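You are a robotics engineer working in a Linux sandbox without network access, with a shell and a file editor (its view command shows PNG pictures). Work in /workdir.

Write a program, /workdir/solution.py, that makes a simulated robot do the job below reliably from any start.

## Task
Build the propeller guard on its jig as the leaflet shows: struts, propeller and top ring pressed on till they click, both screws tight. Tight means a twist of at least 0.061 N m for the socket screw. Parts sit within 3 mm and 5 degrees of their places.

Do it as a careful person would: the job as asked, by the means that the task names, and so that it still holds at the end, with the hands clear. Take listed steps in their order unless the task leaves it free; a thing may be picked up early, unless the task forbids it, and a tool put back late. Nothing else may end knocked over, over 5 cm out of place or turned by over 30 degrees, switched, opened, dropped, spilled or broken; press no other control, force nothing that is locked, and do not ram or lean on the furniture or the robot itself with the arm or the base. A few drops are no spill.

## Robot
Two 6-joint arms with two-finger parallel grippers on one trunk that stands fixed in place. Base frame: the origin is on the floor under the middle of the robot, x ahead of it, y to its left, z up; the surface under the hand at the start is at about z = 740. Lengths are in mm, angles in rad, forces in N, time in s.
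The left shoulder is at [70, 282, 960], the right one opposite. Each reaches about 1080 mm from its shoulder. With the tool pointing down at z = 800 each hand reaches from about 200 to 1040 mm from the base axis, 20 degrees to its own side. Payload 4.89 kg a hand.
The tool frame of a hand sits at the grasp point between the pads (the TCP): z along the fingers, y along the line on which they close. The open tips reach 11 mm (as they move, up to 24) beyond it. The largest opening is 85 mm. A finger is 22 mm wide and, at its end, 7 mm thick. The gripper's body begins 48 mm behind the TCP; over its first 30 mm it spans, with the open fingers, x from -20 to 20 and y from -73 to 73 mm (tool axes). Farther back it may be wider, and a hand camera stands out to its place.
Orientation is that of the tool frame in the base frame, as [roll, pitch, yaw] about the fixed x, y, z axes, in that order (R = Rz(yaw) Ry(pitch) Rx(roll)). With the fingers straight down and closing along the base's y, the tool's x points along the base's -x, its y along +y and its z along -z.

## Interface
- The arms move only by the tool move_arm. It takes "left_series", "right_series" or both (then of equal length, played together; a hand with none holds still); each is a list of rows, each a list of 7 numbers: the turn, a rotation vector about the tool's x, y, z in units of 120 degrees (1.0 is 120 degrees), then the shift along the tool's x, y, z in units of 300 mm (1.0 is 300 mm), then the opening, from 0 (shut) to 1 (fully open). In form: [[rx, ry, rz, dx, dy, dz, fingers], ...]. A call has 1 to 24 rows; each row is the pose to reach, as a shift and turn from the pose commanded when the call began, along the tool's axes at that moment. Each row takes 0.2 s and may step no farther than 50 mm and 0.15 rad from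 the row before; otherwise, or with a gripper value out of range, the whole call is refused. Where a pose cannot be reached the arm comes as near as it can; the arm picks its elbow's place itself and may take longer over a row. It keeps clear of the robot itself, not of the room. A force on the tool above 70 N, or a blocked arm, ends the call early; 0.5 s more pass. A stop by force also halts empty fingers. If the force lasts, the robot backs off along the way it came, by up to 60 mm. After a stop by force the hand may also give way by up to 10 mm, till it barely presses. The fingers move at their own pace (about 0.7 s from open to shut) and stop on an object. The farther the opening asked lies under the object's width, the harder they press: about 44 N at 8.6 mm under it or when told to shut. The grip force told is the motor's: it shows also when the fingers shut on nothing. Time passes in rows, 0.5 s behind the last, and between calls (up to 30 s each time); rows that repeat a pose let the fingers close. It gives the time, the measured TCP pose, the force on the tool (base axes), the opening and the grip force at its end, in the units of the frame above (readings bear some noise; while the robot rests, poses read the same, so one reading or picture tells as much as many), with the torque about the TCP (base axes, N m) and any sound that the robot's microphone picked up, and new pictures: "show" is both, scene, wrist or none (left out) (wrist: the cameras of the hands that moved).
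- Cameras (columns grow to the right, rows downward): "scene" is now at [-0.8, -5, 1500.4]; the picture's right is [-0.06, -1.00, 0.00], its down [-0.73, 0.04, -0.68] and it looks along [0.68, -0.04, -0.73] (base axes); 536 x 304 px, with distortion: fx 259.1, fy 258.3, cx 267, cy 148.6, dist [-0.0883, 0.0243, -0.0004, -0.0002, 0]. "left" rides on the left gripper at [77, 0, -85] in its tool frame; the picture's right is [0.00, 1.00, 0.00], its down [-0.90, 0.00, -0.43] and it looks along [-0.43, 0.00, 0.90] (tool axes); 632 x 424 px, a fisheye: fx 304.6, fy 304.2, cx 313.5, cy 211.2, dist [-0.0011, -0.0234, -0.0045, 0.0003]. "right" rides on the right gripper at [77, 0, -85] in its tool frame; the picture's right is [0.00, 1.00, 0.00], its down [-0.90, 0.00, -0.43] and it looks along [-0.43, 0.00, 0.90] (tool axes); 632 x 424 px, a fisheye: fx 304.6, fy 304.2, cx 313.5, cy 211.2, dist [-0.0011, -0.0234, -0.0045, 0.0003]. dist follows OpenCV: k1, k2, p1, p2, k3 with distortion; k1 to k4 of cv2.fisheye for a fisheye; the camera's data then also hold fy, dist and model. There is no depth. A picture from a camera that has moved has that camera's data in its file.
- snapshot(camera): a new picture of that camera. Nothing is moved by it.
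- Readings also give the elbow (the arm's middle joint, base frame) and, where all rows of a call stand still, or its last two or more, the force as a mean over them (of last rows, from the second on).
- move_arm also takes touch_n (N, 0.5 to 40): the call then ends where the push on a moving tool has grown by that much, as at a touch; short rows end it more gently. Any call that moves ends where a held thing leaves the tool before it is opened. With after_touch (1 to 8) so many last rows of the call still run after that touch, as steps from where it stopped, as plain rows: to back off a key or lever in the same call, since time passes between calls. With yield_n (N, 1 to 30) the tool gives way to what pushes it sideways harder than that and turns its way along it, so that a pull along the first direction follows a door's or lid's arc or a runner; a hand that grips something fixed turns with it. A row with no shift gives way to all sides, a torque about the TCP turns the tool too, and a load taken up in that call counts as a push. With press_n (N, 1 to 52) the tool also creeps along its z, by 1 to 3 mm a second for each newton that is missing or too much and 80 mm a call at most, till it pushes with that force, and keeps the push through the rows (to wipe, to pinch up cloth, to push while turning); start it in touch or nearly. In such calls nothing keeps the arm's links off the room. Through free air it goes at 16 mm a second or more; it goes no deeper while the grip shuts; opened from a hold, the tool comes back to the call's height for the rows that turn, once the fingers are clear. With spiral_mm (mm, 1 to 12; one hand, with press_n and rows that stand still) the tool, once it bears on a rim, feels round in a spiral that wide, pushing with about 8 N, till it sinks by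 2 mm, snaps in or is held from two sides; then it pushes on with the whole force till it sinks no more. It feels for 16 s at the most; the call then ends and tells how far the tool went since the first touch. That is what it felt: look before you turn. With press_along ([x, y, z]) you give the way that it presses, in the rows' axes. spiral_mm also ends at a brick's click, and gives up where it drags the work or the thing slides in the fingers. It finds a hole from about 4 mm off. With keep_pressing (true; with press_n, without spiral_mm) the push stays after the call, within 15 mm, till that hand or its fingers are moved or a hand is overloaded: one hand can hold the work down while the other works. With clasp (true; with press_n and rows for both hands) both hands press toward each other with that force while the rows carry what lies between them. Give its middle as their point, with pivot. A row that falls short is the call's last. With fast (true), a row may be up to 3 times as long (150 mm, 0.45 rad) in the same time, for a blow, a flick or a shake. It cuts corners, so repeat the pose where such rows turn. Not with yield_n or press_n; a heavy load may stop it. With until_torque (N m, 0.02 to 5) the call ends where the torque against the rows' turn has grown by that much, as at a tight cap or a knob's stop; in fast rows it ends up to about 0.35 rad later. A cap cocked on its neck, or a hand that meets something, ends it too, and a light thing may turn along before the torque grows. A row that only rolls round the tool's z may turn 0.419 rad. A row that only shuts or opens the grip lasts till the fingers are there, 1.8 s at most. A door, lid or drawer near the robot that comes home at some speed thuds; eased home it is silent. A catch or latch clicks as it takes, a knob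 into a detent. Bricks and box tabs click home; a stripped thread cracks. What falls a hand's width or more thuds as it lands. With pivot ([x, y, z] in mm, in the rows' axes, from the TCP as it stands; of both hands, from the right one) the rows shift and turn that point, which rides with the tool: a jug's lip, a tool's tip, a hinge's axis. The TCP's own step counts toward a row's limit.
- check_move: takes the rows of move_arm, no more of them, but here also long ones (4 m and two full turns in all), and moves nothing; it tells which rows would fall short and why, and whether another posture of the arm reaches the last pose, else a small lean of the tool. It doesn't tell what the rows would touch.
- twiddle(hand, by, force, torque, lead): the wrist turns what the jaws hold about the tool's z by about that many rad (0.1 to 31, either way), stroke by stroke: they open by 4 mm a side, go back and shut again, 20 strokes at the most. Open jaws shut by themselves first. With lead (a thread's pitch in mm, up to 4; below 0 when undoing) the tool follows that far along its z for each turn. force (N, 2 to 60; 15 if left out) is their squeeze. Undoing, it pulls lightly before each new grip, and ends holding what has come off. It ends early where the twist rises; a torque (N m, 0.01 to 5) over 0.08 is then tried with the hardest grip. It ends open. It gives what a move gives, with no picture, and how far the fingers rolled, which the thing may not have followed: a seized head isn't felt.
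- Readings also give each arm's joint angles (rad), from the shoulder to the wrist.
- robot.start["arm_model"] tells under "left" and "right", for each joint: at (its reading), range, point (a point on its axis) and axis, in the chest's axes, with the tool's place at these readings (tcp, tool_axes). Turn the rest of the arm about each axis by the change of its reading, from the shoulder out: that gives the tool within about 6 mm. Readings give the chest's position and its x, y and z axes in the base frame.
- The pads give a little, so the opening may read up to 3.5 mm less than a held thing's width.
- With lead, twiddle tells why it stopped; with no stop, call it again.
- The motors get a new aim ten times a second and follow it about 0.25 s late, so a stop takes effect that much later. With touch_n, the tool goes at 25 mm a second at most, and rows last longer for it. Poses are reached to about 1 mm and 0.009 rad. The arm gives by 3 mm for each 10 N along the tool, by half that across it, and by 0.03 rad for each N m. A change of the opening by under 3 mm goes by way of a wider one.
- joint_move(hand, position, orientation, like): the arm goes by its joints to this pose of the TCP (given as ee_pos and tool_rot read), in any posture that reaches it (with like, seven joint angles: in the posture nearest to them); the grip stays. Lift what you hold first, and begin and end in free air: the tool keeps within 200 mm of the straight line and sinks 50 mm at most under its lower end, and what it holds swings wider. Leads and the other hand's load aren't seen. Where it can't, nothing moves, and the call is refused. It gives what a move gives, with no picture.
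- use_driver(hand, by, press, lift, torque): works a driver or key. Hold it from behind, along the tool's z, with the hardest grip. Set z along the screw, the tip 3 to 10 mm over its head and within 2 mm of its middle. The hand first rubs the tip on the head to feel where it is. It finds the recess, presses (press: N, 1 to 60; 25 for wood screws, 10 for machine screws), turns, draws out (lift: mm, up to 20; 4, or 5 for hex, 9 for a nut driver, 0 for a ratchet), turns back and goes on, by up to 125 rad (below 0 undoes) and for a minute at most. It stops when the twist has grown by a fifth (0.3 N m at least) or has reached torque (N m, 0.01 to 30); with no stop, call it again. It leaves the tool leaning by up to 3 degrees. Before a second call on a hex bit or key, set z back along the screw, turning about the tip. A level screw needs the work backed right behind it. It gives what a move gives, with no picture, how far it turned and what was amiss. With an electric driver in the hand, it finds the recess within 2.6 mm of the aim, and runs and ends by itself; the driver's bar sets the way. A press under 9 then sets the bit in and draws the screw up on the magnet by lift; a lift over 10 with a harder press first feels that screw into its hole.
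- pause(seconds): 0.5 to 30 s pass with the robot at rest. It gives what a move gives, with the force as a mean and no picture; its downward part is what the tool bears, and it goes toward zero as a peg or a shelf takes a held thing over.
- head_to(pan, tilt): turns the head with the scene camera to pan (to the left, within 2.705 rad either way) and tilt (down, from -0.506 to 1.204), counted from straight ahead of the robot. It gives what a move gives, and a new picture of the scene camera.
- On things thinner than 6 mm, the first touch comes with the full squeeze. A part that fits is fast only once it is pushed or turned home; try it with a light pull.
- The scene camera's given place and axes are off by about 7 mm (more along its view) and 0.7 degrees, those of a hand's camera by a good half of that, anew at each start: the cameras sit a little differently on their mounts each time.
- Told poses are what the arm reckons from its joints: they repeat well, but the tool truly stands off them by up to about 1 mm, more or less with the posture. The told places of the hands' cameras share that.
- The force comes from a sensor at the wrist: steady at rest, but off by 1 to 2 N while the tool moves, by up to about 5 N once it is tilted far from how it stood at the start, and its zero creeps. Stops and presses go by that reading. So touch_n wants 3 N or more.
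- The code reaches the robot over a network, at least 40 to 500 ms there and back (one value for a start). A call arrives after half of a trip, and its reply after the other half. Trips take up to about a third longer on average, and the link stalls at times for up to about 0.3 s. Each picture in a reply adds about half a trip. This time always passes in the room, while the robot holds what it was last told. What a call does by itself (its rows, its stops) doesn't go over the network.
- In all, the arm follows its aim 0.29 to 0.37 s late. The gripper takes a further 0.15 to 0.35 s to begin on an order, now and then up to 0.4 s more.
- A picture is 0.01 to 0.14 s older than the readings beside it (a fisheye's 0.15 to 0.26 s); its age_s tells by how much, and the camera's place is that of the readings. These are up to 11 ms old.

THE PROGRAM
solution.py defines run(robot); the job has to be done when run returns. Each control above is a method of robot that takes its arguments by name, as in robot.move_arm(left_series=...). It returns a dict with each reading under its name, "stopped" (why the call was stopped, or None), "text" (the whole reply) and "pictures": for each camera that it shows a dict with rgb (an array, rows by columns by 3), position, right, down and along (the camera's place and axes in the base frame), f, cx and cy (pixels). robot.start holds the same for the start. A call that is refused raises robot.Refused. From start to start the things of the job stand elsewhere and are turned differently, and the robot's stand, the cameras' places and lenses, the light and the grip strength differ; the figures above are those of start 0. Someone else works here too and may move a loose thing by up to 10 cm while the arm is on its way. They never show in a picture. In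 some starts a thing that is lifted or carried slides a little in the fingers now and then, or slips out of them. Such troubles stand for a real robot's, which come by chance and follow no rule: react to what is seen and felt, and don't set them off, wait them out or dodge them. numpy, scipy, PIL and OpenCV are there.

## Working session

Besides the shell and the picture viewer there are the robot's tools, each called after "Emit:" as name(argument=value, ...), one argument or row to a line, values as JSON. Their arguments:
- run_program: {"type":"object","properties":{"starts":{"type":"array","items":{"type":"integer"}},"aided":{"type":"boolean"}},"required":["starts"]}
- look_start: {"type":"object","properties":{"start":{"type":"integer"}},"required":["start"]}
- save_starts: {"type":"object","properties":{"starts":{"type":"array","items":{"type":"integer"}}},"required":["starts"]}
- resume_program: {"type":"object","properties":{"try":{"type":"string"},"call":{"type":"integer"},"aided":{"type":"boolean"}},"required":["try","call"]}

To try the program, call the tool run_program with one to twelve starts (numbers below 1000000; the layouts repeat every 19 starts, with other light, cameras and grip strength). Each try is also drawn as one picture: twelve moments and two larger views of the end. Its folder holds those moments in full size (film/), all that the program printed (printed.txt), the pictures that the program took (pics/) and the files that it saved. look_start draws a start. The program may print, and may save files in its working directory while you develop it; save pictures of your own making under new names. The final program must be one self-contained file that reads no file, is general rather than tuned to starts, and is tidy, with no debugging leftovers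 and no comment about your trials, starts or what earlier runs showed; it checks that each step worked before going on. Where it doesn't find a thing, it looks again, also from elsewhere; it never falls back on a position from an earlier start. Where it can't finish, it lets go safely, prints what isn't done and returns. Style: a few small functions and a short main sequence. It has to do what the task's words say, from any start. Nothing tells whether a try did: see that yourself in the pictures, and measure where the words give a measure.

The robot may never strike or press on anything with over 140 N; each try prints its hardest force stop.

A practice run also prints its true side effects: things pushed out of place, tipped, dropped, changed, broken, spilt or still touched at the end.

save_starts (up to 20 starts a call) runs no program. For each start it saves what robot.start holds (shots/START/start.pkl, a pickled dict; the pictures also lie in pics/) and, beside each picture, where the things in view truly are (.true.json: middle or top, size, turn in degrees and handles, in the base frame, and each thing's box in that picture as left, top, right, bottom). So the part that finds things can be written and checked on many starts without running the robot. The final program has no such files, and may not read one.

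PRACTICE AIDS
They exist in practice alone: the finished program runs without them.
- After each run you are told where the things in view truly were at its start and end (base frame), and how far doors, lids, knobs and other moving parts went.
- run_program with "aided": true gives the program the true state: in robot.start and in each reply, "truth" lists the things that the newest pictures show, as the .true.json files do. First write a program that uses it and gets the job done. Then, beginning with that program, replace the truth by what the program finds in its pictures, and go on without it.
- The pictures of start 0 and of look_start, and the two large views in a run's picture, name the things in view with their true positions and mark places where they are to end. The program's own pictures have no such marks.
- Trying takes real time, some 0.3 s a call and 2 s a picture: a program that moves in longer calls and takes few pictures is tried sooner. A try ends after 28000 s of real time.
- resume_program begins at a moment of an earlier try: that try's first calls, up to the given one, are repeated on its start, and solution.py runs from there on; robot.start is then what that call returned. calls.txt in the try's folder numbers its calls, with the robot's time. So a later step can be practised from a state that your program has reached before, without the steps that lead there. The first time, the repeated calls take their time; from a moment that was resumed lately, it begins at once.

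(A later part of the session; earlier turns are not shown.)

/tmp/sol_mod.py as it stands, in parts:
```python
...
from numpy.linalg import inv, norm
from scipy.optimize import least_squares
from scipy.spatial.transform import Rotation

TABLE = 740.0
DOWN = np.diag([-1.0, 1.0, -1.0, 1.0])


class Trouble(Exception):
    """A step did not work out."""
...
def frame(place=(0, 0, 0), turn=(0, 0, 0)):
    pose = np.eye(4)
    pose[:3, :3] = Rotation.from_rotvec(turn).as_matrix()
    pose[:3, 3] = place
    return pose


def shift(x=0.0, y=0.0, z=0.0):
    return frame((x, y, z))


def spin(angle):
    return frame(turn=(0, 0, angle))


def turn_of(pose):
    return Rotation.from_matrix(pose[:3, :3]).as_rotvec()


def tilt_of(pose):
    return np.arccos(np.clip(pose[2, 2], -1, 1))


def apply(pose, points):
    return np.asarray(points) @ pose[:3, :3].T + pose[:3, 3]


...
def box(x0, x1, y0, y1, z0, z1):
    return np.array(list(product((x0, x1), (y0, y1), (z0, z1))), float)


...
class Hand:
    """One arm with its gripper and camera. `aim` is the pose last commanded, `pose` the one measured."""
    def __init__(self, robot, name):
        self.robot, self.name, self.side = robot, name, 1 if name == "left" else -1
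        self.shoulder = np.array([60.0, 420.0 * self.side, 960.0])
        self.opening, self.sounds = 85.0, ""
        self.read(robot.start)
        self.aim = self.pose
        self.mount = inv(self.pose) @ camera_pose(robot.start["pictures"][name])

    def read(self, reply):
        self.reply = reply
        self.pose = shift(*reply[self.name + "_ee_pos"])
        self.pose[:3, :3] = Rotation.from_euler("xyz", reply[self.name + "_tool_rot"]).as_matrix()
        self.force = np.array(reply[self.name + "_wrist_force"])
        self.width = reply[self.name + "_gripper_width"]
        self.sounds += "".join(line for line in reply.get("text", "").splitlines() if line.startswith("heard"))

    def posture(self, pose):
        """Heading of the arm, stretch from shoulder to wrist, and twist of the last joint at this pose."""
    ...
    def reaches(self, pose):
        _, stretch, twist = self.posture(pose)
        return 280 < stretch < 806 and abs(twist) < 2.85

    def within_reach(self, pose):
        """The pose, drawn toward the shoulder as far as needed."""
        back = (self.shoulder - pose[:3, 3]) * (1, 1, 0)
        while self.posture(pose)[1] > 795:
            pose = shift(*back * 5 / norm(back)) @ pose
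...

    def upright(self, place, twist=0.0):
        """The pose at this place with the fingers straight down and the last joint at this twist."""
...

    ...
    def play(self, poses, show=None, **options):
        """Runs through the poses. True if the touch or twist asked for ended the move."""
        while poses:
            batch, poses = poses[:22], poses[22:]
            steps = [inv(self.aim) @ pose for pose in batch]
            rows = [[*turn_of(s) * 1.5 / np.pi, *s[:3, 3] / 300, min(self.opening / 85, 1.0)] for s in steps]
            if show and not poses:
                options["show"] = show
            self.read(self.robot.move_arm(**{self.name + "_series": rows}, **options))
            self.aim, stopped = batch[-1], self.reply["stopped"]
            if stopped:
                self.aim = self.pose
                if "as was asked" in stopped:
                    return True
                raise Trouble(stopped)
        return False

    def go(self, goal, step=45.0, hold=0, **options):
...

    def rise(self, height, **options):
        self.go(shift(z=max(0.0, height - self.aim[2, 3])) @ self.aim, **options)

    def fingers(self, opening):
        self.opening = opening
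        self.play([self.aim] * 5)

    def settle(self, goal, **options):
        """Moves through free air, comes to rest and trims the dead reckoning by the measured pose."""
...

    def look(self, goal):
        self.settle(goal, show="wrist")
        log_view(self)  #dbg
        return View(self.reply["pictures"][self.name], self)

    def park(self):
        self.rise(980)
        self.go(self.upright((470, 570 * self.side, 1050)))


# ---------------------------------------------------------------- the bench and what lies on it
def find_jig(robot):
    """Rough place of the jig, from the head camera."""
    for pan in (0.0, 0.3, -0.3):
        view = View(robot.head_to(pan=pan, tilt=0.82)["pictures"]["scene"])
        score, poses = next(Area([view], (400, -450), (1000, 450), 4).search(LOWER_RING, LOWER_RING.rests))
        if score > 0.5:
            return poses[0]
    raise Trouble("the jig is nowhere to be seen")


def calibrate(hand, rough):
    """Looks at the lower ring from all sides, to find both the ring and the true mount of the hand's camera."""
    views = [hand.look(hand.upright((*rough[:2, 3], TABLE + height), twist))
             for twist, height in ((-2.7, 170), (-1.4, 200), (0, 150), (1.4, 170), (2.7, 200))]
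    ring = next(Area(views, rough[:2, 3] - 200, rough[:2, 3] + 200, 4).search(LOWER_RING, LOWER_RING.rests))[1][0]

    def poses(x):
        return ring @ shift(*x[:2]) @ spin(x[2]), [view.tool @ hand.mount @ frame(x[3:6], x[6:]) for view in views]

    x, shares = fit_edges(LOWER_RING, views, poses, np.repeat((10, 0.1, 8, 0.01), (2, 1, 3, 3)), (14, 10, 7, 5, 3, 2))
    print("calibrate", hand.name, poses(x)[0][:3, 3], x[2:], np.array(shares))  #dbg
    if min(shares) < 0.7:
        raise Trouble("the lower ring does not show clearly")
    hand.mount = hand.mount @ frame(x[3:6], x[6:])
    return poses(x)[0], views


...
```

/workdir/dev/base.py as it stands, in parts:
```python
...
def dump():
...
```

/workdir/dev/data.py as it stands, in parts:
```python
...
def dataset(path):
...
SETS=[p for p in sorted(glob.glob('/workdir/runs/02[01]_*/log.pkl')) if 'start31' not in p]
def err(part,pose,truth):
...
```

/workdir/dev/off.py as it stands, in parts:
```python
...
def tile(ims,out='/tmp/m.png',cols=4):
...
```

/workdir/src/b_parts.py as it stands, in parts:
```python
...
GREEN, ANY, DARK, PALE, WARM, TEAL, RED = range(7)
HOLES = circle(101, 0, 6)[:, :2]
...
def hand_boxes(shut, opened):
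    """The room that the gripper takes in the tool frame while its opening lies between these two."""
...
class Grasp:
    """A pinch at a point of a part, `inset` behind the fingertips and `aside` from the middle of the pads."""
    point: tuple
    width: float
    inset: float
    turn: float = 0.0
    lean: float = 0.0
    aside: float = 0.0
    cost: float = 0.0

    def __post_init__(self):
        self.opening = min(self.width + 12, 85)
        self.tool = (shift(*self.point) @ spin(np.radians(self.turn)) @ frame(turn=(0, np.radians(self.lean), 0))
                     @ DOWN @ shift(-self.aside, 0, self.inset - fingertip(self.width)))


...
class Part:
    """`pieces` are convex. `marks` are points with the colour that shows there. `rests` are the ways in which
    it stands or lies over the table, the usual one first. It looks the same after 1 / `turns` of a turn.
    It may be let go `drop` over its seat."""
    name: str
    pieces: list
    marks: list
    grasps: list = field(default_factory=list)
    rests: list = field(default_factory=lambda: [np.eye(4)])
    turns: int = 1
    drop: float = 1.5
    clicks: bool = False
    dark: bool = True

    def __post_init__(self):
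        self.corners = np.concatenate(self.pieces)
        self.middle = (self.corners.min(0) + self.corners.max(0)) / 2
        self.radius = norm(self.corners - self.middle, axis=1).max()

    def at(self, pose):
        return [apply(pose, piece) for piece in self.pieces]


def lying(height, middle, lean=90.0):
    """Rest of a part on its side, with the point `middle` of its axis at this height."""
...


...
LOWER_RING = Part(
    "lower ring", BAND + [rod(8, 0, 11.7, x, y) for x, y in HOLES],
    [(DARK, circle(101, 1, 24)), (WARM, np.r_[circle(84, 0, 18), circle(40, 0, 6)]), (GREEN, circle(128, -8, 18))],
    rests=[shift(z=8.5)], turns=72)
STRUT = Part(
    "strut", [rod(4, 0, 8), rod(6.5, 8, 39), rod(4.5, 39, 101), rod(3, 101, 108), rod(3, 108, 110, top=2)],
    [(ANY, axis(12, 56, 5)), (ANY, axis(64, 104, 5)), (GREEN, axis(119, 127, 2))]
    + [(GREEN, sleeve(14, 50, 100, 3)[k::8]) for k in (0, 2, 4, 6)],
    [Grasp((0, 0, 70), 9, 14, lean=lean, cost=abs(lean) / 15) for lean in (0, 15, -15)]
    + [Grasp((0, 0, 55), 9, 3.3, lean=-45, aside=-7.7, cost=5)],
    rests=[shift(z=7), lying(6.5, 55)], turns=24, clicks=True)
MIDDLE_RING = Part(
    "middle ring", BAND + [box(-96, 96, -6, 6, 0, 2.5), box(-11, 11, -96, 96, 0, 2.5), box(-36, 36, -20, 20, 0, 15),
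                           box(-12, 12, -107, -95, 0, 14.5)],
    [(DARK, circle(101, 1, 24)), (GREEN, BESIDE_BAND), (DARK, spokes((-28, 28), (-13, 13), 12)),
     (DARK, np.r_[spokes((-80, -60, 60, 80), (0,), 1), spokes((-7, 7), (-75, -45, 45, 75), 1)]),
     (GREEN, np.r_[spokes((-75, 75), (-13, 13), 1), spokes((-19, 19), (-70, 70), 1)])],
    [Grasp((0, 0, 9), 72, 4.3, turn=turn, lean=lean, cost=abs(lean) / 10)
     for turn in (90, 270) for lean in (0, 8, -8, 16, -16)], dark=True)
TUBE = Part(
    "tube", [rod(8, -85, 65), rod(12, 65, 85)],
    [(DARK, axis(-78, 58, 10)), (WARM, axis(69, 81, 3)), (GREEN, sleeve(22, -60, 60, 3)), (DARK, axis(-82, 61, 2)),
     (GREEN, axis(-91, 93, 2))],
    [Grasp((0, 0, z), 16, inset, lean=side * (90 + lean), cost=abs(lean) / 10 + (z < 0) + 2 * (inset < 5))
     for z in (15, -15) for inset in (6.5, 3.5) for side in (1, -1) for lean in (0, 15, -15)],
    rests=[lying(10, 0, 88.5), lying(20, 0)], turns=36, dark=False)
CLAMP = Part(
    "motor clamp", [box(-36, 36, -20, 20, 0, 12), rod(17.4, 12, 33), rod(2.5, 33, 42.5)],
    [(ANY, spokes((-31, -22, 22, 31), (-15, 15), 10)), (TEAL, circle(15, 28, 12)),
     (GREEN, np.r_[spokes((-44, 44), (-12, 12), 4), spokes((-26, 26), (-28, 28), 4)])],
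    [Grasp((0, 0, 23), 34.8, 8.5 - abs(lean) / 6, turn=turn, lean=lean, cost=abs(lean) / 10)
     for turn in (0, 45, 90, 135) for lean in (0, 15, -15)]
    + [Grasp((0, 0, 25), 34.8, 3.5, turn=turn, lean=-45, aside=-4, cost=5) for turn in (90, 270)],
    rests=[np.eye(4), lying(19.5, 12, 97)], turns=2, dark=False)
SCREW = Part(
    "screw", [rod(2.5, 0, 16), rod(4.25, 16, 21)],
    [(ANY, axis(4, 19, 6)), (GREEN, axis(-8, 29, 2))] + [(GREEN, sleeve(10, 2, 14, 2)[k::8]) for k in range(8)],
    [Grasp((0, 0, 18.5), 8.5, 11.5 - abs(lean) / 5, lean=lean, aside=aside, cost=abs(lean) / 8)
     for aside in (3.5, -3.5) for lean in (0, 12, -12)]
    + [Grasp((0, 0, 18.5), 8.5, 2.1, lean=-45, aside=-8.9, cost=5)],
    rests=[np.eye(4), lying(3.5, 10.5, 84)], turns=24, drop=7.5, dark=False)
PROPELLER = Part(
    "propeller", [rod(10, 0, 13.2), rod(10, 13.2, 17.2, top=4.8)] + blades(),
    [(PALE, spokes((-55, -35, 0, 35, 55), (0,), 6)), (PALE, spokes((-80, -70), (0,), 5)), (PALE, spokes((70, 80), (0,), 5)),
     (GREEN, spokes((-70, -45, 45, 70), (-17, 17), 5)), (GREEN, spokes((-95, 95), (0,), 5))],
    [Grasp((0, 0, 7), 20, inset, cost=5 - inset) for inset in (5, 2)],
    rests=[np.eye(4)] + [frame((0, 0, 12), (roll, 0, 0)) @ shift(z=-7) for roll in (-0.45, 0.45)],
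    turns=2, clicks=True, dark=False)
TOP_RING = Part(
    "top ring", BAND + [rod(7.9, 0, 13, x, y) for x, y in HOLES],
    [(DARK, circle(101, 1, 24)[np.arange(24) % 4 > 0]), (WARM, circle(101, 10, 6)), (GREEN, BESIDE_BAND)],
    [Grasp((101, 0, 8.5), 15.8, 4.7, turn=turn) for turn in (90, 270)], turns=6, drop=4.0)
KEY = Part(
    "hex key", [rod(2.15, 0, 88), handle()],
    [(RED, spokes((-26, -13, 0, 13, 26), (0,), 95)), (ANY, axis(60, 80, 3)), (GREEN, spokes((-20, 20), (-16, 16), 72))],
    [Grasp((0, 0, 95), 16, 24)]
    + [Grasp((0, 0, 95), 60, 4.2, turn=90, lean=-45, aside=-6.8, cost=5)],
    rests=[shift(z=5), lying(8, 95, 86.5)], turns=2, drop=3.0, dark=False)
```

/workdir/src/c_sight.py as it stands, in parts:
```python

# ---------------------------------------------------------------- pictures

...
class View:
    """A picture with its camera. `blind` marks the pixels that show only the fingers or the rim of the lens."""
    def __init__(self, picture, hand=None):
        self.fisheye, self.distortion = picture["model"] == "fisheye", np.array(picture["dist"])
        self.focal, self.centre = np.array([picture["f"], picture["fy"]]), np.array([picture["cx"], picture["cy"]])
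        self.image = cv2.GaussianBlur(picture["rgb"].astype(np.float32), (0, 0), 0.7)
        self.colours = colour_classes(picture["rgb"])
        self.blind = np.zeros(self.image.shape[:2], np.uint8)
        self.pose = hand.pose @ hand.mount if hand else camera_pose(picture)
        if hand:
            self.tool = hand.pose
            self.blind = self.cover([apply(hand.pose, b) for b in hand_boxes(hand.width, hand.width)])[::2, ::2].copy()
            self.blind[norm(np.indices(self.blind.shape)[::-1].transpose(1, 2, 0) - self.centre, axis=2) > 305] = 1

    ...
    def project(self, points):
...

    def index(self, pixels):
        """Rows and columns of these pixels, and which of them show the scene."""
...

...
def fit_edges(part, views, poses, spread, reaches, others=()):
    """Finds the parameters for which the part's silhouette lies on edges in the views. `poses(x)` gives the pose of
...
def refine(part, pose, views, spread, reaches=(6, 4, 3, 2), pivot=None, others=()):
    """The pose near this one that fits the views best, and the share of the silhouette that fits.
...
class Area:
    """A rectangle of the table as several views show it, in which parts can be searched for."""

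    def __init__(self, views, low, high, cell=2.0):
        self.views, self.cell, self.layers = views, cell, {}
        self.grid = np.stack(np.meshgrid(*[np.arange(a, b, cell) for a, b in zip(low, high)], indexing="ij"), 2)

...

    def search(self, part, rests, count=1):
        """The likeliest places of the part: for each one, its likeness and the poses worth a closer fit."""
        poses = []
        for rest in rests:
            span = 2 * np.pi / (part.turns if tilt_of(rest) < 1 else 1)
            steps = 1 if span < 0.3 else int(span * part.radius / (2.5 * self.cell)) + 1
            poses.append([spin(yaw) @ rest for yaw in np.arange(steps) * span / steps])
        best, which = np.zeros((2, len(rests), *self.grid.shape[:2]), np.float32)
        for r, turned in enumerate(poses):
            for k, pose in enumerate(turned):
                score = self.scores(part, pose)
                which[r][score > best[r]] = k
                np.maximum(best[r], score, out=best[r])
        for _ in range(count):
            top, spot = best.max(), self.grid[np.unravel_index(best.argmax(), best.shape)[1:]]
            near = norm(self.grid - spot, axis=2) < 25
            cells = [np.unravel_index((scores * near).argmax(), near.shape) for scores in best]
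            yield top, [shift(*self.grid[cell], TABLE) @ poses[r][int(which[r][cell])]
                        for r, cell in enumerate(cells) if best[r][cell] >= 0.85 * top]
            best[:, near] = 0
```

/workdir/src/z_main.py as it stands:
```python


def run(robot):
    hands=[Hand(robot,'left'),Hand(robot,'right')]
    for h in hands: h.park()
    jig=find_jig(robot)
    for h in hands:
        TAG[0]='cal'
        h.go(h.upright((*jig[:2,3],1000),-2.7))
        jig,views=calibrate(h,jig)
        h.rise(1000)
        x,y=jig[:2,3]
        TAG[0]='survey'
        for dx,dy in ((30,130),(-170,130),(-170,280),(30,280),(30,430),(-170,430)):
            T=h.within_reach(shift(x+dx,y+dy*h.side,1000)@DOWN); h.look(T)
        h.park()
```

View /tmp/m.png

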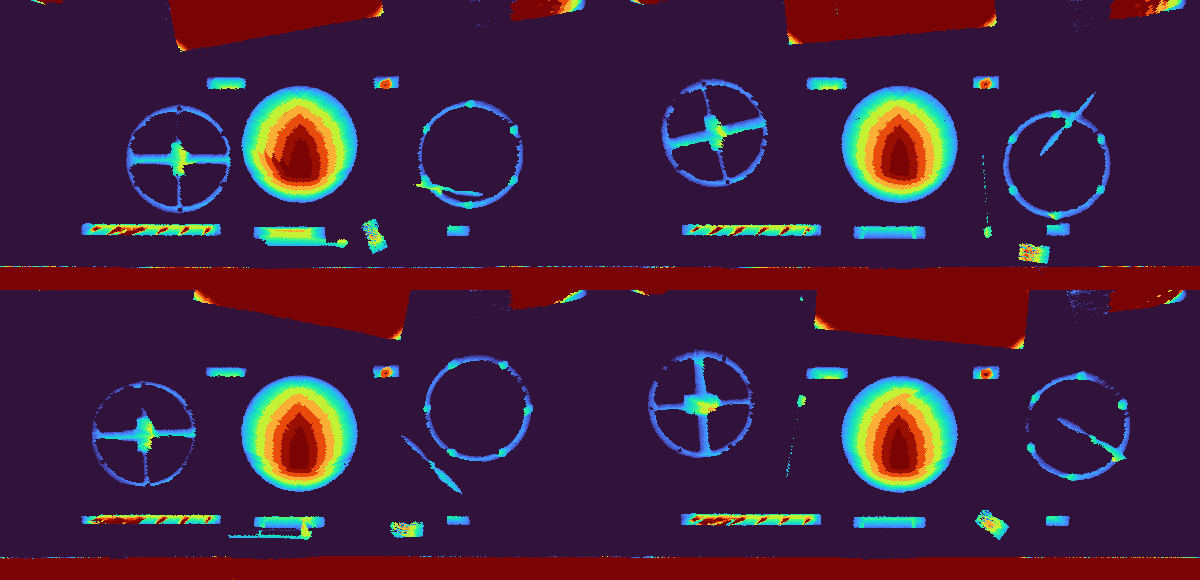

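```bash
cd /workdir
cat > src/f_bench.py <<'E'


# ---------------------------------------------------------------- the bench and what lies on it

@dataclass(eq=False)
class Item:
    part: Part
    pose: np.ndarray

    def middle(self):
        return apply(self.pose, self.part.middle)

    def pieces(self):
        return self.part.at(self.pose)


def find_jig(robot):
    """Rough pose of the lower ring, from the head camera."""
    for pan in (0.0, 0.3, -0.3):
        view = View(robot.head_to(pan=pan, tilt=0.82)["pictures"]["scene"])
        score, poses = next(Area([view], (400, -450), (1000, 450), 4).search(LOWER_RING))
        if score > 0.4:
            return poses[0]
    raise Trouble("the jig is nowhere to be seen")


def calibrate(hand, rough):
    """Looks at the lower ring from all sides, to find both the ring and the true mount of the hand's camera."""
    hand.travel(hand.upright((*rough[:2, 3], HIGH), -2.7))
    views = [hand.look(hand.within_reach(hand.upright((*rough[:2, 3], TABLE + height), twist) @ shift(y=aside)))
             for twist, height, aside in ((-2.6, 190, 0), (-1.3, 200, 45), (0, 160, -45), (1.3, 170, 45), (2.6, 200, -45))]
    ring = next(Area(views, rough[:2, 3] - 200, rough[:2, 3] + 200, 4).search(LOWER_RING))[1][0]

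    def poses(x):
        return ring @ shift(*x[:2]) @ spin(x[2]), [view.tool @ hand.mount @ frame(x[3:6], x[6:]) for view in views]

    x, shares = fit_edges(LOWER_RING, views, poses, np.repeat((10, 0.1, 8, 0.01), (2, 1, 3, 3)), (14, 10, 7, 5, 3, 2))
    note("calibrate", hand.name, poses(x)[0][:3, 3], x[2] * 1000, np.array(shares))  #dbg
    if np.median(shares) < 0.7:
        raise Trouble("the lower ring does not show clearly")
    ring, cameras = poses(x)
    for view, camera in zip(views, cameras):
        view.pose = camera
    hand.mount = hand.mount @ frame(x[3:6], x[6:])
    return ring, views


def identify(area, part, count):
    """The likeliest places of such parts in the area, each with how sure it is."""
    found = []
    for score, poses in area.search(part, count + 3):
        fits = []
        for pose in poses:
            middle = apply(pose, [part.middle])
            views = sorted((view for view in area.views if view.index(view.project(middle))[2][0]),
                           key=lambda view: norm(view.pose[:3, 3] - middle))[:3]
            if views:
                fits.append(refine(part, pose, views, (3, 3, part.wobble * 30, part.wobble, part.wobble, 0.1)))
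        if fits:
            pose, share = max(fits, key=lambda fit: fit[1])
            found.append((score ** 2 * share, Item(part, pose)))
            log_fit("identify", found[-1][1], area.views, score, share)  #dbg
    return sorted(found, key=lambda pair: -pair[0])[:count]


def disc(radius):
    return cv2.getStructuringElement(cv2.MORPH_ELLIPSE, (2 * round(radius / CELL) + 1,) * 2)


class Bench:
    """Knows the jig, the parts on it (`built`), the parts about it (`loose`) and how high all else stands."""

    def __init__(self, robot):
        self.robot, self.hands = robot, [Hand(robot, "left"), Hand(robot, "right")]
        self.loose, self.built = [], []

    def use(self, hand):
        for other in self.hands:
            if other is not hand:
                other.park()

    def get_bearings(self):
        self.use(None)
        self.jig, views = find_jig(self.robot), []
        for hand in self.hands:
            self.use(hand)
            self.jig, seen = calibrate(hand, self.jig)
            views += seen + self.sweep(hand, 0)
        self.built = [Item(LOWER_RING, self.jig)]
        self.take_stock(views)

    def sweep(self, hand, aside):
        """Pictures of the hand's own half of the table."""
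        self.use(hand)
        spots = np.array([(30, 130), (-170, 130), (-170, 280), (30, 280), (30, 430), (-170, 430)]) + aside
        poses = [hand.within_reach(shift(*self.jig[:2, 3] + spot * (1, hand.side), HIGH) @ DOWN) for spot in spots]
        hand.travel(poses[0])
        return [hand.look(pose) for pose in poses]

    def search_table(self, aside):
        self.take_stock([view for hand in self.hands for view in self.sweep(hand, aside)])

    def take_stock(self, views):
        """Finds the loose parts, and the heights of everything else."""
        area = Area(views, self.jig[:2, 3] - (290, 620), self.jig[:2, 3] + (290, 620), CELL)
        self.grid, self.heights = area.grid, np.full(area.grid.shape[:2], 300, np.float32)
        self.carve(views)
        self.table = np.zeros(self.heights.shape, np.uint8)
        cv2.fillConvexPoly(self.table, cv2.convexHull(cv2.findNonZero(np.uint8(self.heights == 0))), 1)
        self.table = cv2.erode(self.table, disc(4))
        self.heights *= self.table
        self.heights[norm(self.grid - self.jig[:2, 3], axis=2) < 120] = self.jig[2, 3] - TABLE
        self.loose = []
        for part, count in KIT.items():
            missing = count - sum(item.part is part for item in self.built)
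            self.loose += [item for _, item in identify(area, part, missing)] if missing else []
        for item in self.loose:
            low, high = np.percentile(np.concatenate(item.pieces())[:, 2] - TABLE, (0, 100))
            under = cv2.dilate(self.relief([item]), disc(3 + 0.08 * high)) > 0
            self.heights[under] = np.minimum(self.heights[under], max(low, 0))

    def carve(self, views):
        """Lowers each cell's height to the level at which some view sees the bare table through it."""
        spots, heights = self.grid.reshape(-1, 2), self.heights.reshape(-1)
        for view, level in product(views, np.r_[0:30:2, 30:120:10, 120:300:30]):
            cells = np.flatnonzero(heights > level)
            row, column, seen = view.index(view.project(np.c_[spots[cells], np.full(len(cells), TABLE + level)]))
            heights[cells[seen & (view.colours[row, column, GREEN] > 0.9)]] = level

    def cells(self, points):
        return np.clip(np.rint((points[:, :2] - self.grid[0, 0]) / CELL), 0, np.array(self.heights.shape) - 1).astype(np.int32)

    def relief(self, items):
        """Heights of these items over the table, cell by cell."""
        heights = np.zeros_like(self.heights)
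        for piece in sorted((piece for item in items for piece in item.pieces()), key=lambda piece: piece[:, 2].max()):
            cv2.fillConvexPoly(heights, cv2.convexHull(self.cells(piece)[:, ::-1].copy()), piece[:, 2].max() - TABLE)
        return heights

    def skyline(self, without):
        return np.maximum(self.heights, self.relief([item for item in self.loose + self.built if item is not without]))

    def inspect(self, hand, item):
        """Takes a close look at the item from two sides, and searches round about if it has been moved."""
        self.use(hand)
        spot = item.middle()[:2]
        poses = [hand.upright((*spot, LOW), twist) for twist in (-0.9, 0.9)]
        hand.opening = 85.0
        hand.travel(poses[0])
        views = [hand.look(pose) for pose in poses]
        self.carve(views)
        for reach in (20, 130):
            area = Area(views, spot - reach - item.part.radius, spot + reach + item.part.radius, CELL)
            for sureness, found in identify(area, item.part, 3 if KIT[item.part] > 1 else 1):
                moved = norm(found.middle()[:2] - spot)
                if sureness > SURE and moved < 1.2 * reach and norm(found.middle()[:2] - self.jig[:2, 3]) > 115:
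                    self.loose = [other for other in self.loose if other is item or other.part is not item.part
                                  or norm(other.middle() - found.middle()) > 15]
                    item.pose = found.pose
                    return True
        self.loose.remove(item)
        return False
E
cat > src/g_plan.py <<'E'


# ---------------------------------------------------------------- choosing a grasp

def hand_points(grasp):
    """Points that fill the gripper, its camera and the wrist, in the tool frame."""
    boxes = hand_boxes(grasp.width, grasp.opening) + [box(20, 98, -22, 22, -122, -78), box(-55, 37, -37, 37, -180, -80)]
    lattices = [[np.linspace(a, b, int((b - a) / pitch) + 2) for a, b in zip(corners.min(0), corners.max(0))]
                for corners in boxes for pitch in [4 if corners[:, 2].max() > -10 else 9]]
    return np.concatenate([np.stack(np.meshgrid(*axes), 3).reshape(-1, 3) for axes in lattices])


@dataclass
class Plan:
    """The item is to be taken with the tool at `pick` and set down so that it has the pose `target`."""
    cost: float
    hand: Hand
    grasp: Grasp
    pick: np.ndarray
    target: np.ndarray


class Planner:
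    """Weighs the ways to move an item by the room that they leave and by the strain on the arm."""

    def __init__(self, bench, item):
        self.bench, self.item, self.skyline = bench, item, bench.skyline(item)
        self.margins = [(cost, TABLE + 1 + cv2.dilate(self.skyline + (self.skyline > 0) * np.float32(margin / 3), disc(margin)))
                        for cost, margin in ((0, 10), (1, 6), (2.5, 4), (5, 2))]

    def cost(self, hand, tool, points):
        lean, (_, stretch, twist) = tilt_of(tool @ DOWN), hand.posture(raised(tool, LOW))
        if lean > 0.95 or not (hand.reaches(tool) and hand.reaches(raised(tool, LOW))):
            return np.inf
        points = apply(tool, points)
        cells = tuple(self.bench.cells(points).T)
        room = next((cost for cost, heights in self.margins if (points[:, 2] > heights[cells]).all()), np.inf)
        return room + 3 * lean + max(stretch - 770, 0) / 15 + 0.05 * twist ** 2

    def ways(self, hand, grasp, pose):
        """The possible ways to hold the part at this pose, as (cost, the part's pose, twist of the wrist)."""
        points, turns = hand_points(grasp), self.item.part.turns
        poses = [pose @ spin(2 * np.pi * k / turns) for k in range(turns)]
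        costs = [self.cost(hand, turned @ grasp.tool, points) for turned in poses]
        return [(cost, turned, hand.posture(turned @ grasp.tool)[2]) for cost, turned in zip(costs, poses) if cost < np.inf]

    def direct(self, target, hands):
        """The best plan that brings the item straight to the target, if there is one."""
        plans = []
        for hand, grasp in product(hands, self.item.part.grasps):
            picks = self.ways(hand, grasp, self.item.pose) if grasp.exact else []
            places = self.ways(hand, grasp, target) if picks else []
            plans += [Plan(a + b + 0.15 * abs(first - last) + grasp.cost + hand.parked, hand, grasp, start @ grasp.tool, end)
                      for (a, start, first), (b, end, last) in product(picks, places)]
        return min(plans, key=lambda plan: plan.cost, default=None)

    def free_spots(self, near):
        """Places where the part can lie clear of everything, the nearest to this point first."""
        room = cv2.distanceTransform(np.uint8((self.skyline == 0) & (self.bench.table > 0)), cv2.DIST_L2, 5) * CELL
        want, spots = self.item.part.radius + 25, self.bench.grid[::8, ::8].reshape(-1, 2)
        lack = np.maximum(want - room[::8, ::8].ravel(), 0)
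        return [spots[k] for k in np.argsort(norm(spots - near, axis=1) + 10 * lack) if lack[k] < 25]

    def aside(self, hands, near):
        """The best plan that merely moves the item to a free place, where it can be taken anew."""
        part, middle, plans = self.item.part, self.item.middle(), []
        lean = np.cross(self.item.pose[:3, 2], (0, 0, 1)) * (tilt_of(self.item.pose) < 0.7)
        level = frame(middle, lean * np.arcsin(norm(lean)) / max(norm(lean), 1e-9)) @ shift(*-middle) @ self.item.pose
        moves = [shift(*spot - middle[:2]) for spot in self.free_spots(near)]
        for hand, grasp in product(hands, part.grasps):
            for cost, pose, _ in self.ways(hand, grasp, level):
                tool = pose @ grasp.tool
                move = next((move for move in moves if hand.reaches(raised(move @ tool, LOW))), None)
                if move is not None:
                    plans.append(Plan(cost + grasp.cost, hand, grasp, tool, move @ self.item.pose))
        return min(plans, key=lambda plan: plan.cost, default=None)
E
python - <<'E'
p='/workdir/src/a_geometry.py'; s=open(p).read()
s=s.replace("TABLE = 740.0\n","TABLE = 740.0\nCLEAR, LOW, HIGH = TABLE + 145, TABLE + 165, TABLE + 260  # what is carried stays over CLEAR, the TCP over LOW\nCELL = 2.0\nSURE = 0.12\n")
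s=s.replace("def turn_of(pose):","def raised(pose, height):\n    return shift(z=max(height - pose[2, 3], 0.0)) @ pose\n\n\ndef turn_of(pose):")
s=s.replace("from scipy.optimize import least_squares\n","")
open(p,'w').write(s)
p='/workdir/src/b_parts.py'; s=open(p).read()
s=s.replace("    cost: float = 0.0\n","    cost: float = 0.0\n    exact: bool = True\n")
s=s.replace("    drop: float = 1.5\n","    wobble: float = 0.01\n    drop: float = 1.5\n")
s=s.replace("""    [Grasp((0, 0, 7), 20, inset, cost=5 - inset) for inset in (5, 2)],""","""    [Grasp((0, 0, 7), 20, inset, cost=5 - inset) for inset in (5, 2)] + [Grasp((35, 0, 5), 18, 3, cost=6, exact=False)],""")
s=s.replace("    turns=2, clicks=True, dark=False)","    turns=2, wobble=0.15, clicks=True, dark=False)")
s=s.replace("for lean in (0, 15, -15)],\n    rests=[lying(10, 0, 88.5), lying(20, 0)], turns=36,","for lean in (0, 15, -15)]\n    + [Grasp((0, 0, z), 16, 6, lean=90, cost=4, exact=False) for z in (48, -60)],\n    rests=[lying(10, 0, 88.5), lying(20, 0)], turns=36, wobble=0.03,")
s=s.replace("turns=2, drop=3.0, dark=False)","turns=2, wobble=0.04, drop=3.0, dark=False)\nKIT = {STRUT: 6, MIDDLE_RING: 1, TUBE: 1, CLAMP: 1, SCREW: 2, KEY: 1, PROPELLER: 1, TOP_RING: 1}")
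s=s.replace("for lean in (0, 8, -8, 16, -16)], dark=True)","for lean in (0, 8, -8, 16, -16)])")
open(p,'w').write(s)
p='/workdir/src/c_sight.py'; s=open(p).read()
s=s.replace("def search(self, part, rests, count=1):","def search(self, part, count=1):").replace("for rest in rests:","for rest in part.rests:").replace("len(rests)","len(poses)").replace("cell=2.0):","cell):")
open(p,'w').write(s)
p='/workdir/src/e_hand.py'; s=open(p).read()
s=s.replace('self.opening, self.sounds = 85.0, ""','self.opening, self.sounds, self.parked = 85.0, "", False')
s=s.replace("""        while poses:
""","""        self.parked = False
        while poses:
""")
a=s.index("    def rise("); b=s.index("    def fingers(")
s=s[:a]+'''    def travel(self, goal, height=LOW):
        """Straight up, across at this height or more, and on to a point at LOW or more over the goal."""
        if self.aim[2, 3] < LOW - 1:
            self.go(raised(self.aim, LOW), step=25)
        for pose in (raised(self.aim, height), raised(goal, height)):
            if pose[2, 3] > LOW + 1 and not np.allclose(pose, self.aim, atol=1):
                self.go(self.within_reach(pose))
        self.go(raised(goal, LOW))

'''+s[b:]
a=s.index("    def park(")
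s=s[:a]+'''    def park(self):
        if not self.parked:
            self.travel(self.upright((470, 570 * self.side, 1050)), HIGH)
            self.parked = True
'''
open(p,'w').write(s)
E
cat > src/y_debug.py <<'E'


import pickle, time  #dbg
np.set_printoptions(precision=2, suppress=True, linewidth=200)  #dbg
LOG, TAG = [], [""]  #dbg
def note(*a):  #dbg
    with open("notes.txt", "a") as f: print("[%d]" % len(LOG), *[np.round(x, 2) if isinstance(x, (float, np.floating)) else x for x in a], file=f)  #dbg
def log_view(hand):  #dbg
    d = dict(hand.reply["pictures"][hand.name], pose=hand.pose, mount=hand.mount, side=hand.name, width=hand.width, tag=TAG[0], truth=hand.reply.get("truth"), time=hand.reply["time"], joints=hand.reply[hand.name + "_joint angles"])  #dbg
    LOG.append(1)  #dbg
    with open("log.pkl", "ab") as f: pickle.dump(d, f)  #dbg
def log_fit(what, item, views, *a):  #dbg
    with open("fits.pkl", "ab") as f: pickle.dump((what, item.part.name, item.pose, [getattr(v, "number", None) for v in views], a), f)  #dbg
E
python - <<'E'
p='/workdir/src/e_hand.py'; s=open(p).read()
s=s.replace('''        self.settle(goal, show="wrist")
        log_view(self)  #dbg
''','''        self.settle(goal, show="wrist")
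        log_view(self)  #dbg
''')
open(p,'w').write(s)
p='/workdir/src/c_sight.py'; s=open(p).read()
s=s.replace("        if hand:\n            self.tool = hand.pose\n","        self.number = len(LOG) - 1  #dbg\n        if hand:\n            self.tool = hand.pose\n")
open(p,'w').write(s)
E
cat > dev/t6.py <<'E'
from data import *
import sol_mod as S, os
os.chdir('/tmp')
def mkbench(views,c):
    b=Bench.__new__(Bench); b.hands=[]
    for n in ('left','right'):
        h=Hand.__new__(Hand); h.name=n; h.side=1 if n=='left' else -1; h.shoulder=np.array([60.,420*h.side,960]); h.parked=True; b.hands.append(h)
    b.jig=shift(*c,748.5); b.built=[Item(LOWER_RING,b.jig)]; b.take_stock(views); return b
def steps():
    flat=frame(turn=(np.pi/2,0,0))
    return [(STRUT,shift(x,y,3.5)) for x,y in sorted(HOLES.tolist(),key=lambda h:h[1])]+[(MIDDLE_RING,shift(z=42.5)),(TUBE,shift(0,-65,56.5)@flat),(CLAMP,shift(z=57.5)),(SCREW,shift(29,0,56.5)),(SCREW,shift(-29,0,56.5)),(KEY,shift(29,0,73.5)),(PROPELLER,shift(z=91.5)@spin(np.pi/2)),(TOP_RING,shift(z=104.5))]
if __name__=='__main__':
  for p in SETS:
    views,c,truth=dataset(p); t=time.time(); b=mkbench(views,c)
    print(p[-20:-8],'t%.0f'%(time.time()-t),'errs',[int(err(i.part,i.pose,truth)) for i in b.loose]); out=[]; t=time.time()
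    for part,T in steps():
        it=min((i for i in b.loose if i.part is part),key=lambda i:i.middle()[1])
        pl=Planner(b,it); P=pl.direct(b.jig@T,b.hands)
        if P: out.append('%s:%s%.1f/%d'%(part.name[:3],P.hand.name[0],P.cost,np.degrees(tilt_of(P.pick@DOWN))))
        else:
            P=pl.aside(b.hands,it.middle()[:2]); out.append('%s:ASIDE %s'%(part.name[:3],P and (P.hand.name[0],round(P.cost,1),(P.target[:2,3]-it.pose[:2,3]).round())))
        if part is not KEY: b.loose.remove(it); b.built.append(Item(part,b.jig@T))
    print('  ',' '.join(out),'t%.0f'%(time.time()-t))
E
cd dev && python t6.py
```

```text
/020_start20 t26 errs [0, 254, 275, 515, 228, 180, 3, 0, 0, 0, 1, 3, 0, 0]
   str:ASIDE None str:ASIDE None str:ASIDE None str:ASIDE None str:ASIDE None str:l1.1/0 mid:l1.5/0 tub:l4.6/0 mot:r1.2/0 scr:ASIDE ('l', np.float64(3.2), array([19., 14.])) scr:ASIDE ('l', np.float64(2.1), array([9., 1.])) hex:r1.5/3 pro:ASIDE ('r', np.float64(7.2), array([  23., -227.])) top:r6.0/0 t2
/021_start19 t24 errs [1, 242, 160, 463, 475, 290, 3, 0, 0, 0, 1, 1, 0, 0]
   str:ASIDE None str:ASIDE None str:ASIDE None str:ASIDE None str:ASIDE None str:l2.1/0 mid:l1.6/0 tub:l2.1/0 mot:r1.0/0 scr:ASIDE ('r', np.float64(2.5), array([ 1., -6.])) scr:ASIDE ('l', np.float64(0.0), array([-0., -6.])) hex:r1.5/1 pro:ASIDE ('r', np.float64(0.1), array([  55., -151.])) top:r6.1/0 t2
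/021_start21 t25 errs [692, 237, 275, 132, 662, 205, 3, 2, 2, 0, 1, 1, 1, 1]
   str:ASIDE None str:ASIDE None str:ASIDE None str:ASIDE None str:ASIDE None str:ASIDE None mid:r1.2/0 tub:l3.6/9 mot:r1.1/0 scr:ASIDE None scr:ASIDE ('l', np.float64(0.0), array([-6.,  3.])) hex:r11.0/43 pro:l8.2/0 top:r6.0/0 t2
/021_start24 t22 errs [1, 193, 234, 442, 462, 628, 3, 11, 1, 1, 7, 3, 0, 1]
   str:ASIDE None str:ASIDE None str:ASIDE None str:ASIDE None str:ASIDE None str:l2.2/0 mid:l2.8/0 tub:ASIDE ('r', np.float64(7.1), array([155., 240.])) mot:r1.1/0 scr:ASIDE None scr:ASIDE ('l', np.float64(0.0), array([-5.,  4.])) hex:r1.4/1 pro:ASIDE ('r', np.float64(0.1), array([   6., -276.])) top:r6.1/0 t2
/021_start27 t23 errs [428, 373, 414, 527, 290, 152, 3, 7, 0, 0, 1, 1, 0, 1]
   str:ASIDE None str:ASIDE None str:ASIDE None str:ASIDE None str:ASIDE None str:ASIDE None mid:l1.7/0 tub:r2.5/3 mot:ASIDE None scr:ASIDE ('r', np.float64(12.5), array([ 39., -14.])) scr:ASIDE ('l', np.float64(0.0), array([8., 2.])) hex:r1.4/0 pro:ASIDE ('r', np.float64(11.3), array([  37., -173.])) top:r6.1/0 t2
/021_start34 t23 errs [255, 134, 486, 107, 647, 672, 3, 1, 1, 0, 0, 2, 0, 0]
   str:ASIDE None str:ASIDE None str:ASIDE None str:ASIDE None str:ASIDE None str:ASIDE None mid:r1.6/0 tub:ASIDE None mot:r5.8/14 scr:ASIDE ('r', np.float64(1.1), array([-7.,  4.])) scr:ASIDE ('r', np.float64(1.0), array([10.,  4.])) hex:r11.0/43 pro:r5.2/0 top:r6.0/0 t2
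/021_start36 t24 errs [0, 489, 320, 473, 308, 640, 2, 1, 0, 1, 544, 1, 1, 1]
   str:ASIDE None str:ASIDE None str:ASIDE None str:l6.2/0 str:ASIDE None str:ASIDE None mid:l1.2/0 tub:r3.4/1 mot:r1.2/0 scr:ASIDE ('r', np.float64(8.4), array([-26.,  15.])) scr:ASIDE ('r', np.float64(0.0), array([-9.,  4.])) hex:r11.1/46 pro:r5.2/9 top:r7.1/0 t2
```

```bash
cd /workdir && python - <<'E'
p='src/b_parts.py'; s=open(p).read()
s=s.replace("""    it stands or lies over the table, the usual one first. It looks the same after 1 / `turns` of a turn.
    It may be let go `drop` over its seat.\"\"\"""","""    it stands or lies over the table, tipped by `wobble` or so, and `fallen` those after a fall. It looks the
    same after 1 / `turns` of a turn. It may be let go `drop` over its seat.\"\"\"""")
s=s.replace("    turns: int = 1\n","    fallen: list = field(default_factory=list)\n    turns: int = 1\n")
s=s.replace("rests=[shift(z=7), lying(6.5, 55)]","rests=[shift(z=7)], fallen=[lying(5.6, 55, 91.5)]")
s=s.replace("rests=[np.eye(4), lying(19.5, 12, 97)]","fallen=[lying(19.5, 12, 97)]")
s=s.replace("rests=[np.eye(4), lying(3.5, 10.5, 84)], turns=24, drop=7.5","fallen=[lying(3.5, 10.5, 84)], turns=24, drop=8.0")
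s=s.replace("rests=[shift(z=5), lying(8, 95, 86.5)]","rests=[shift(z=5)], fallen=[lying(8, 95, 86.5)]")
s=s.replace("8.5, 11.5 - abs(lean) / 5","8.5, 10 - abs(lean) / 5")
open(p,'w').write(s)
p='src/c_sight.py'; s=open(p).read()
s=s.replace("def search(self, part, count=1):","def search(self, part, count=1, taken=None):")
s=s.replace('''for each one, its likeness and the poses worth a closer fit."""''','''for each one, its likeness and the poses worth a closer fit.
        Given a mask of the cells that are taken, it looks for a fallen part in the others."""''')
s=s.replace("for rest in part.rests:","for rest in part.rests if taken is None else part.fallen:")
s=s.replace("        for _ in range(count):\n            top, spot","        if taken is not None:\n            best[:, taken] = 0\n        for _ in range(count):\n            top, spot")
open(p,'w').write(s)
p='src/f_bench.py'; s=open(p).read()
a=s.index("def identify("); b=s.index("def disc(")
s=s[:a]+'''def identify(area, part, count, taken=None):
    """The likeliest places of such parts in the area, each with how sure it is."""
    hints, found = list(area.search(part, count + 2)), []
    if part.fallen and taken is not None:
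        hints += area.search(part, count + 2, taken)
    for score, pose in ((score, pose) for score, poses in hints if score > 0.25 for pose in poses):
        middle = apply(pose, [part.middle])
        views = sorted((view for view in area.views if view.index(view.project(middle))[2][0]),
                       key=lambda view: norm(view.pose[:3, 3] - middle))[:3]
        if views:
            wobble = 0.1 if part.fallen and tilt_of(pose) > 1 else part.wobble
            pose, share = refine(part, pose, views, (3, 3, wobble * 30, wobble, wobble, 0.1))
            found.append((score ** 2 * share, Item(part, pose)))
            log_fit("identify", found[-1][1], views, score, share)  #dbg
    found.sort(key=lambda pair: -pair[0])
    return [(sureness, item) for k, (sureness, item) in enumerate(found)
            if all(norm(item.middle() - better.middle()) > 20 for _, better in found[:k])][:count]


'''+s[b:]
a=s.index("    def search_table("); b=s.index("    def carve(")
s=s[:a]+'''    def area(self, views):
        return Area(views, self.jig[:2, 3] - (290, 620), self.jig[:2, 3] + (290, 620), CELL)

    def taken(self, area, without):
        return self.skyline(without)[tuple(self.cells(area.grid.reshape(-1, 2)).T)].reshape(area.grid.shape[:2]) > 2

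    def search_table(self, part, aside):
        """Looks over the whole table for the parts of this kind that are not built in yet."""
        area = self.area([view for hand in self.hands for view in self.sweep(hand, aside)])
        self.loose = [item for item in self.loose if item.part is not part]
        found = [item for _, item in identify(area, part, KIT[part] + 1, self.taken(area, None)) if self.is_loose(item)]
        self.loose += found[:KIT[part] + 1 - sum(item.part is part for item in self.built)]

    def is_loose(self, item):
        return norm(item.middle()[:2] - self.jig[:2, 3]) > 115

    def take_stock(self, views):
        """Finds the loose parts, and the heights of everything else. What no view can tell is taken to slope."""
        area = self.area(views)
        self.loose = [item for part, count in KIT.items() for _, item in identify(area, part, count)]
        self.grid, self.heights = area.grid, np.full(area.grid.shape[:2], 300, np.float32)
        self.carve(views)
        self.table = np.zeros(self.heights.shape, np.uint8)
        cv2.fillConvexPoly(self.table, cv2.convexHull(cv2.findNonZero(np.uint8(self.heights == 0))), 1)
        self.table = cv2.erode(self.table, disc(4))
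        depth = cv2.distanceTransform(np.uint8(self.heights > 0), cv2.DIST_L2, 5) * CELL
        self.heights = np.where(self.heights == 300, 20 + 2 * depth, self.heights) * self.table
        self.heights[norm(self.grid - self.jig[:2, 3], axis=2) < 120] = self.jig[2, 3] - TABLE
        for item in self.loose:
            low, high = np.percentile(np.concatenate(item.pieces())[:, 2] - TABLE, (0, 100))
            under = cv2.dilate(self.relief([item]), disc(3 + 0.08 * high)) > 0
            self.heights[under] = np.minimum(self.heights[under], low if low > 3 else 0)

'''+s[b:]
s=s.replace("identify(area, item.part, 3 if KIT[item.part] > 1 else 1):","identify(area, item.part, min(KIT[item.part], 3), self.taken(area, item)):")
s=s.replace("""                moved = norm(found.middle()[:2] - spot)
                if sureness > SURE and moved < 1.2 * reach and norm(found.middle()[:2] - self.jig[:2, 3]) > 115:""","""                if sureness > SURE and norm(found.middle()[:2] - spot) < 1.2 * reach and self.is_loose(found):""")
open(p,'w').write(s)
p='src/g_plan.py'; s=open(p).read()
s=s.replace("places = self.ways(hand, grasp, target) if picks else []","places = self.ways(hand, grasp, shift(z=drop) @ target) if picks else []")
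s=s.replace("""        plans = []
        for hand, grasp in product(hands, self.item.part.grasps):""","""        plans, drop = [], self.item.part.drop
        for hand, grasp in product(hands, self.item.part.grasps):""")
s=s.replace("""hand, grasp, start @ grasp.tool, end)
""","""hand, grasp, start @ grasp.tool,
                           shift(z=-drop) @ end)
""")
open(p,'w').write(s)
E
cd dev && python t6.py
```

```text
/020_start20 t23 errs [0, 0, 0, 0, 0, 0, 3, 0, 0, 0, 1, 3, 0, 0]
   str:r1.0/0 str:r1.0/0 str:l4.8/14 str:l1.1/0 str:l2.1/0 str:l1.0/0 mid:l1.5/0 tub:l4.6/0 mot:r1.2/0 scr:ASIDE ('l', np.float64(3.2), array([19., 14.])) scr:ASIDE ('l', np.float64(2.1), array([9., 1.])) hex:r1.5/3 pro:ASIDE ('r', np.float64(7.2), array([  23., -227.])) top:r6.0/0 t2
/021_start19 t20 errs [1, 0, 0, 0, 0, 0, 3, 0, 0, 0, 1, 1, 0, 0]
   str:r1.0/0 str:r1.0/0 str:r3.6/15 str:l3.6/0 str:l6.2/0 str:l2.1/0 mid:l1.6/0 tub:l2.1/0 mot:r1.0/0 scr:r7.1/0 scr:l6.0/0 hex:r1.5/1 pro:ASIDE ('r', np.float64(0.1), array([  55., -151.])) top:r6.1/0 t2
/021_start21 t21 errs [0, 0, 0, 0, 0, 0, 3, 2, 2, 0, 1, 1, 1, 1]
   str:r1.0/0 str:l1.1/0 str:r3.5/0 str:l4.6/14 str:r6.0/0 str:r6.0/0 mid:r1.2/0 tub:l3.6/9 mot:r1.1/0 scr:ASIDE None scr:l6.1/0 hex:r11.0/43 pro:l5.2/0 top:r6.0/0 t2
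/021_start24 t18 errs [1, 0, 0, 1, 0, 29, 3, 11, 1, 1, 0, 3, 0, 1]
   str:r1.1/0 str:r13.2/45 str:r1.5/0 str:l6.2/14 str:ASIDE None str:l2.2/0 mid:l2.8/0 tub:ASIDE ('r', np.float64(7.1), array([155., 240.])) mot:r1.1/0 scr:r6.0/0 scr:l6.0/0 hex:r1.4/1 pro:ASIDE ('r', np.float64(0.1), array([   6., -276.])) top:r6.1/0 t2
/021_start27 t18 errs [0, 0, 0, 0, 0, 0, 3, 7, 0, 0, 1, 1, 0, 1]
   str:r3.8/14 str:l1.4/0 str:l5.2/14 str:l6.2/0 str:l2.1/0 str:l1.0/0 mid:l1.7/0 tub:r2.5/3 mot:l12.0/14 scr:ASIDE ('r', np.float64(12.5), array([ 39., -14.])) scr:l6.0/0 hex:r1.4/0 pro:ASIDE ('r', np.float64(6.3), array([  85., -141.])) top:r6.1/0 t2
/021_start34 t17 errs [0, 0, 1, 1, 0, 1, 3, 1, 1, 0, 0, 2, 0, 0]
   str:r1.0/0 str:r1.1/0 str:r3.5/0 str:l6.1/0 str:r6.1/0 str:r6.0/0 mid:r1.6/0 tub:ASIDE ('r', np.float64(5.1), array([169., 167.])) mot:r1.2/0 scr:r7.4/0 scr:r6.0/0 hex:r11.0/43 pro:r5.2/0 top:r6.0/0 t2
/021_start36 t16 errs [0, 0, 0, 0, 0, 599, 2, 1, 0, 1, 297, 1, 1, 1]
   str:r1.0/0 str:r1.0/0 str:r1.1/0 str:r1.0/0 str:r6.1/0 str:l6.2/0 mid:l1.2/0 tub:r2.4/1 mot:r1.2/0 scr:r6.1/0 scr:l7.7/0 hex:r11.1/46 pro:r2.7/9 top:r6.1/0 t2
```

```bash
cd /workdir/dev && cat > t7.py <<'E'
from t6 import *
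ims=[]
for p in [SETS[0],SETS[2],SETS[6]]:
    views,c,truth=dataset(p); b=mkbench(views,c); H=b.skyline(None)
    im=cv2.applyColorMap(np.clip(np.sqrt(H)*23,0,255).astype(np.uint8),cv2.COLORMAP_TURBO)[::-1,::-1,::-1][20:270,60:-40]
    ims.append(cv2.resize(im,None,fx=2,fy=2,interpolation=cv2.INTER_NEAREST))
    pickle.dump((b.heights,),open('/tmp/h.pkl','wb'))
    print([ (i.part.name,(i.middle()[:2]-c).round()) for i in b.loose if err(i.part,i.pose,truth)>15], [np.array(t['centre'][:2])-c for t in truth if 'screw' in t['name']])
tile(ims,cols=1)
E
python t7.py
```

```text
[] [array([165., 178.]), array([ 43., 133.])]
[] [array([  58., -136.]), array([-92., 162.])]
[('strut', array([ -32., -400.])), ('screw', array([-141.,  398.]))] [array([ 38., 161.]), array([268., 198.])]
```

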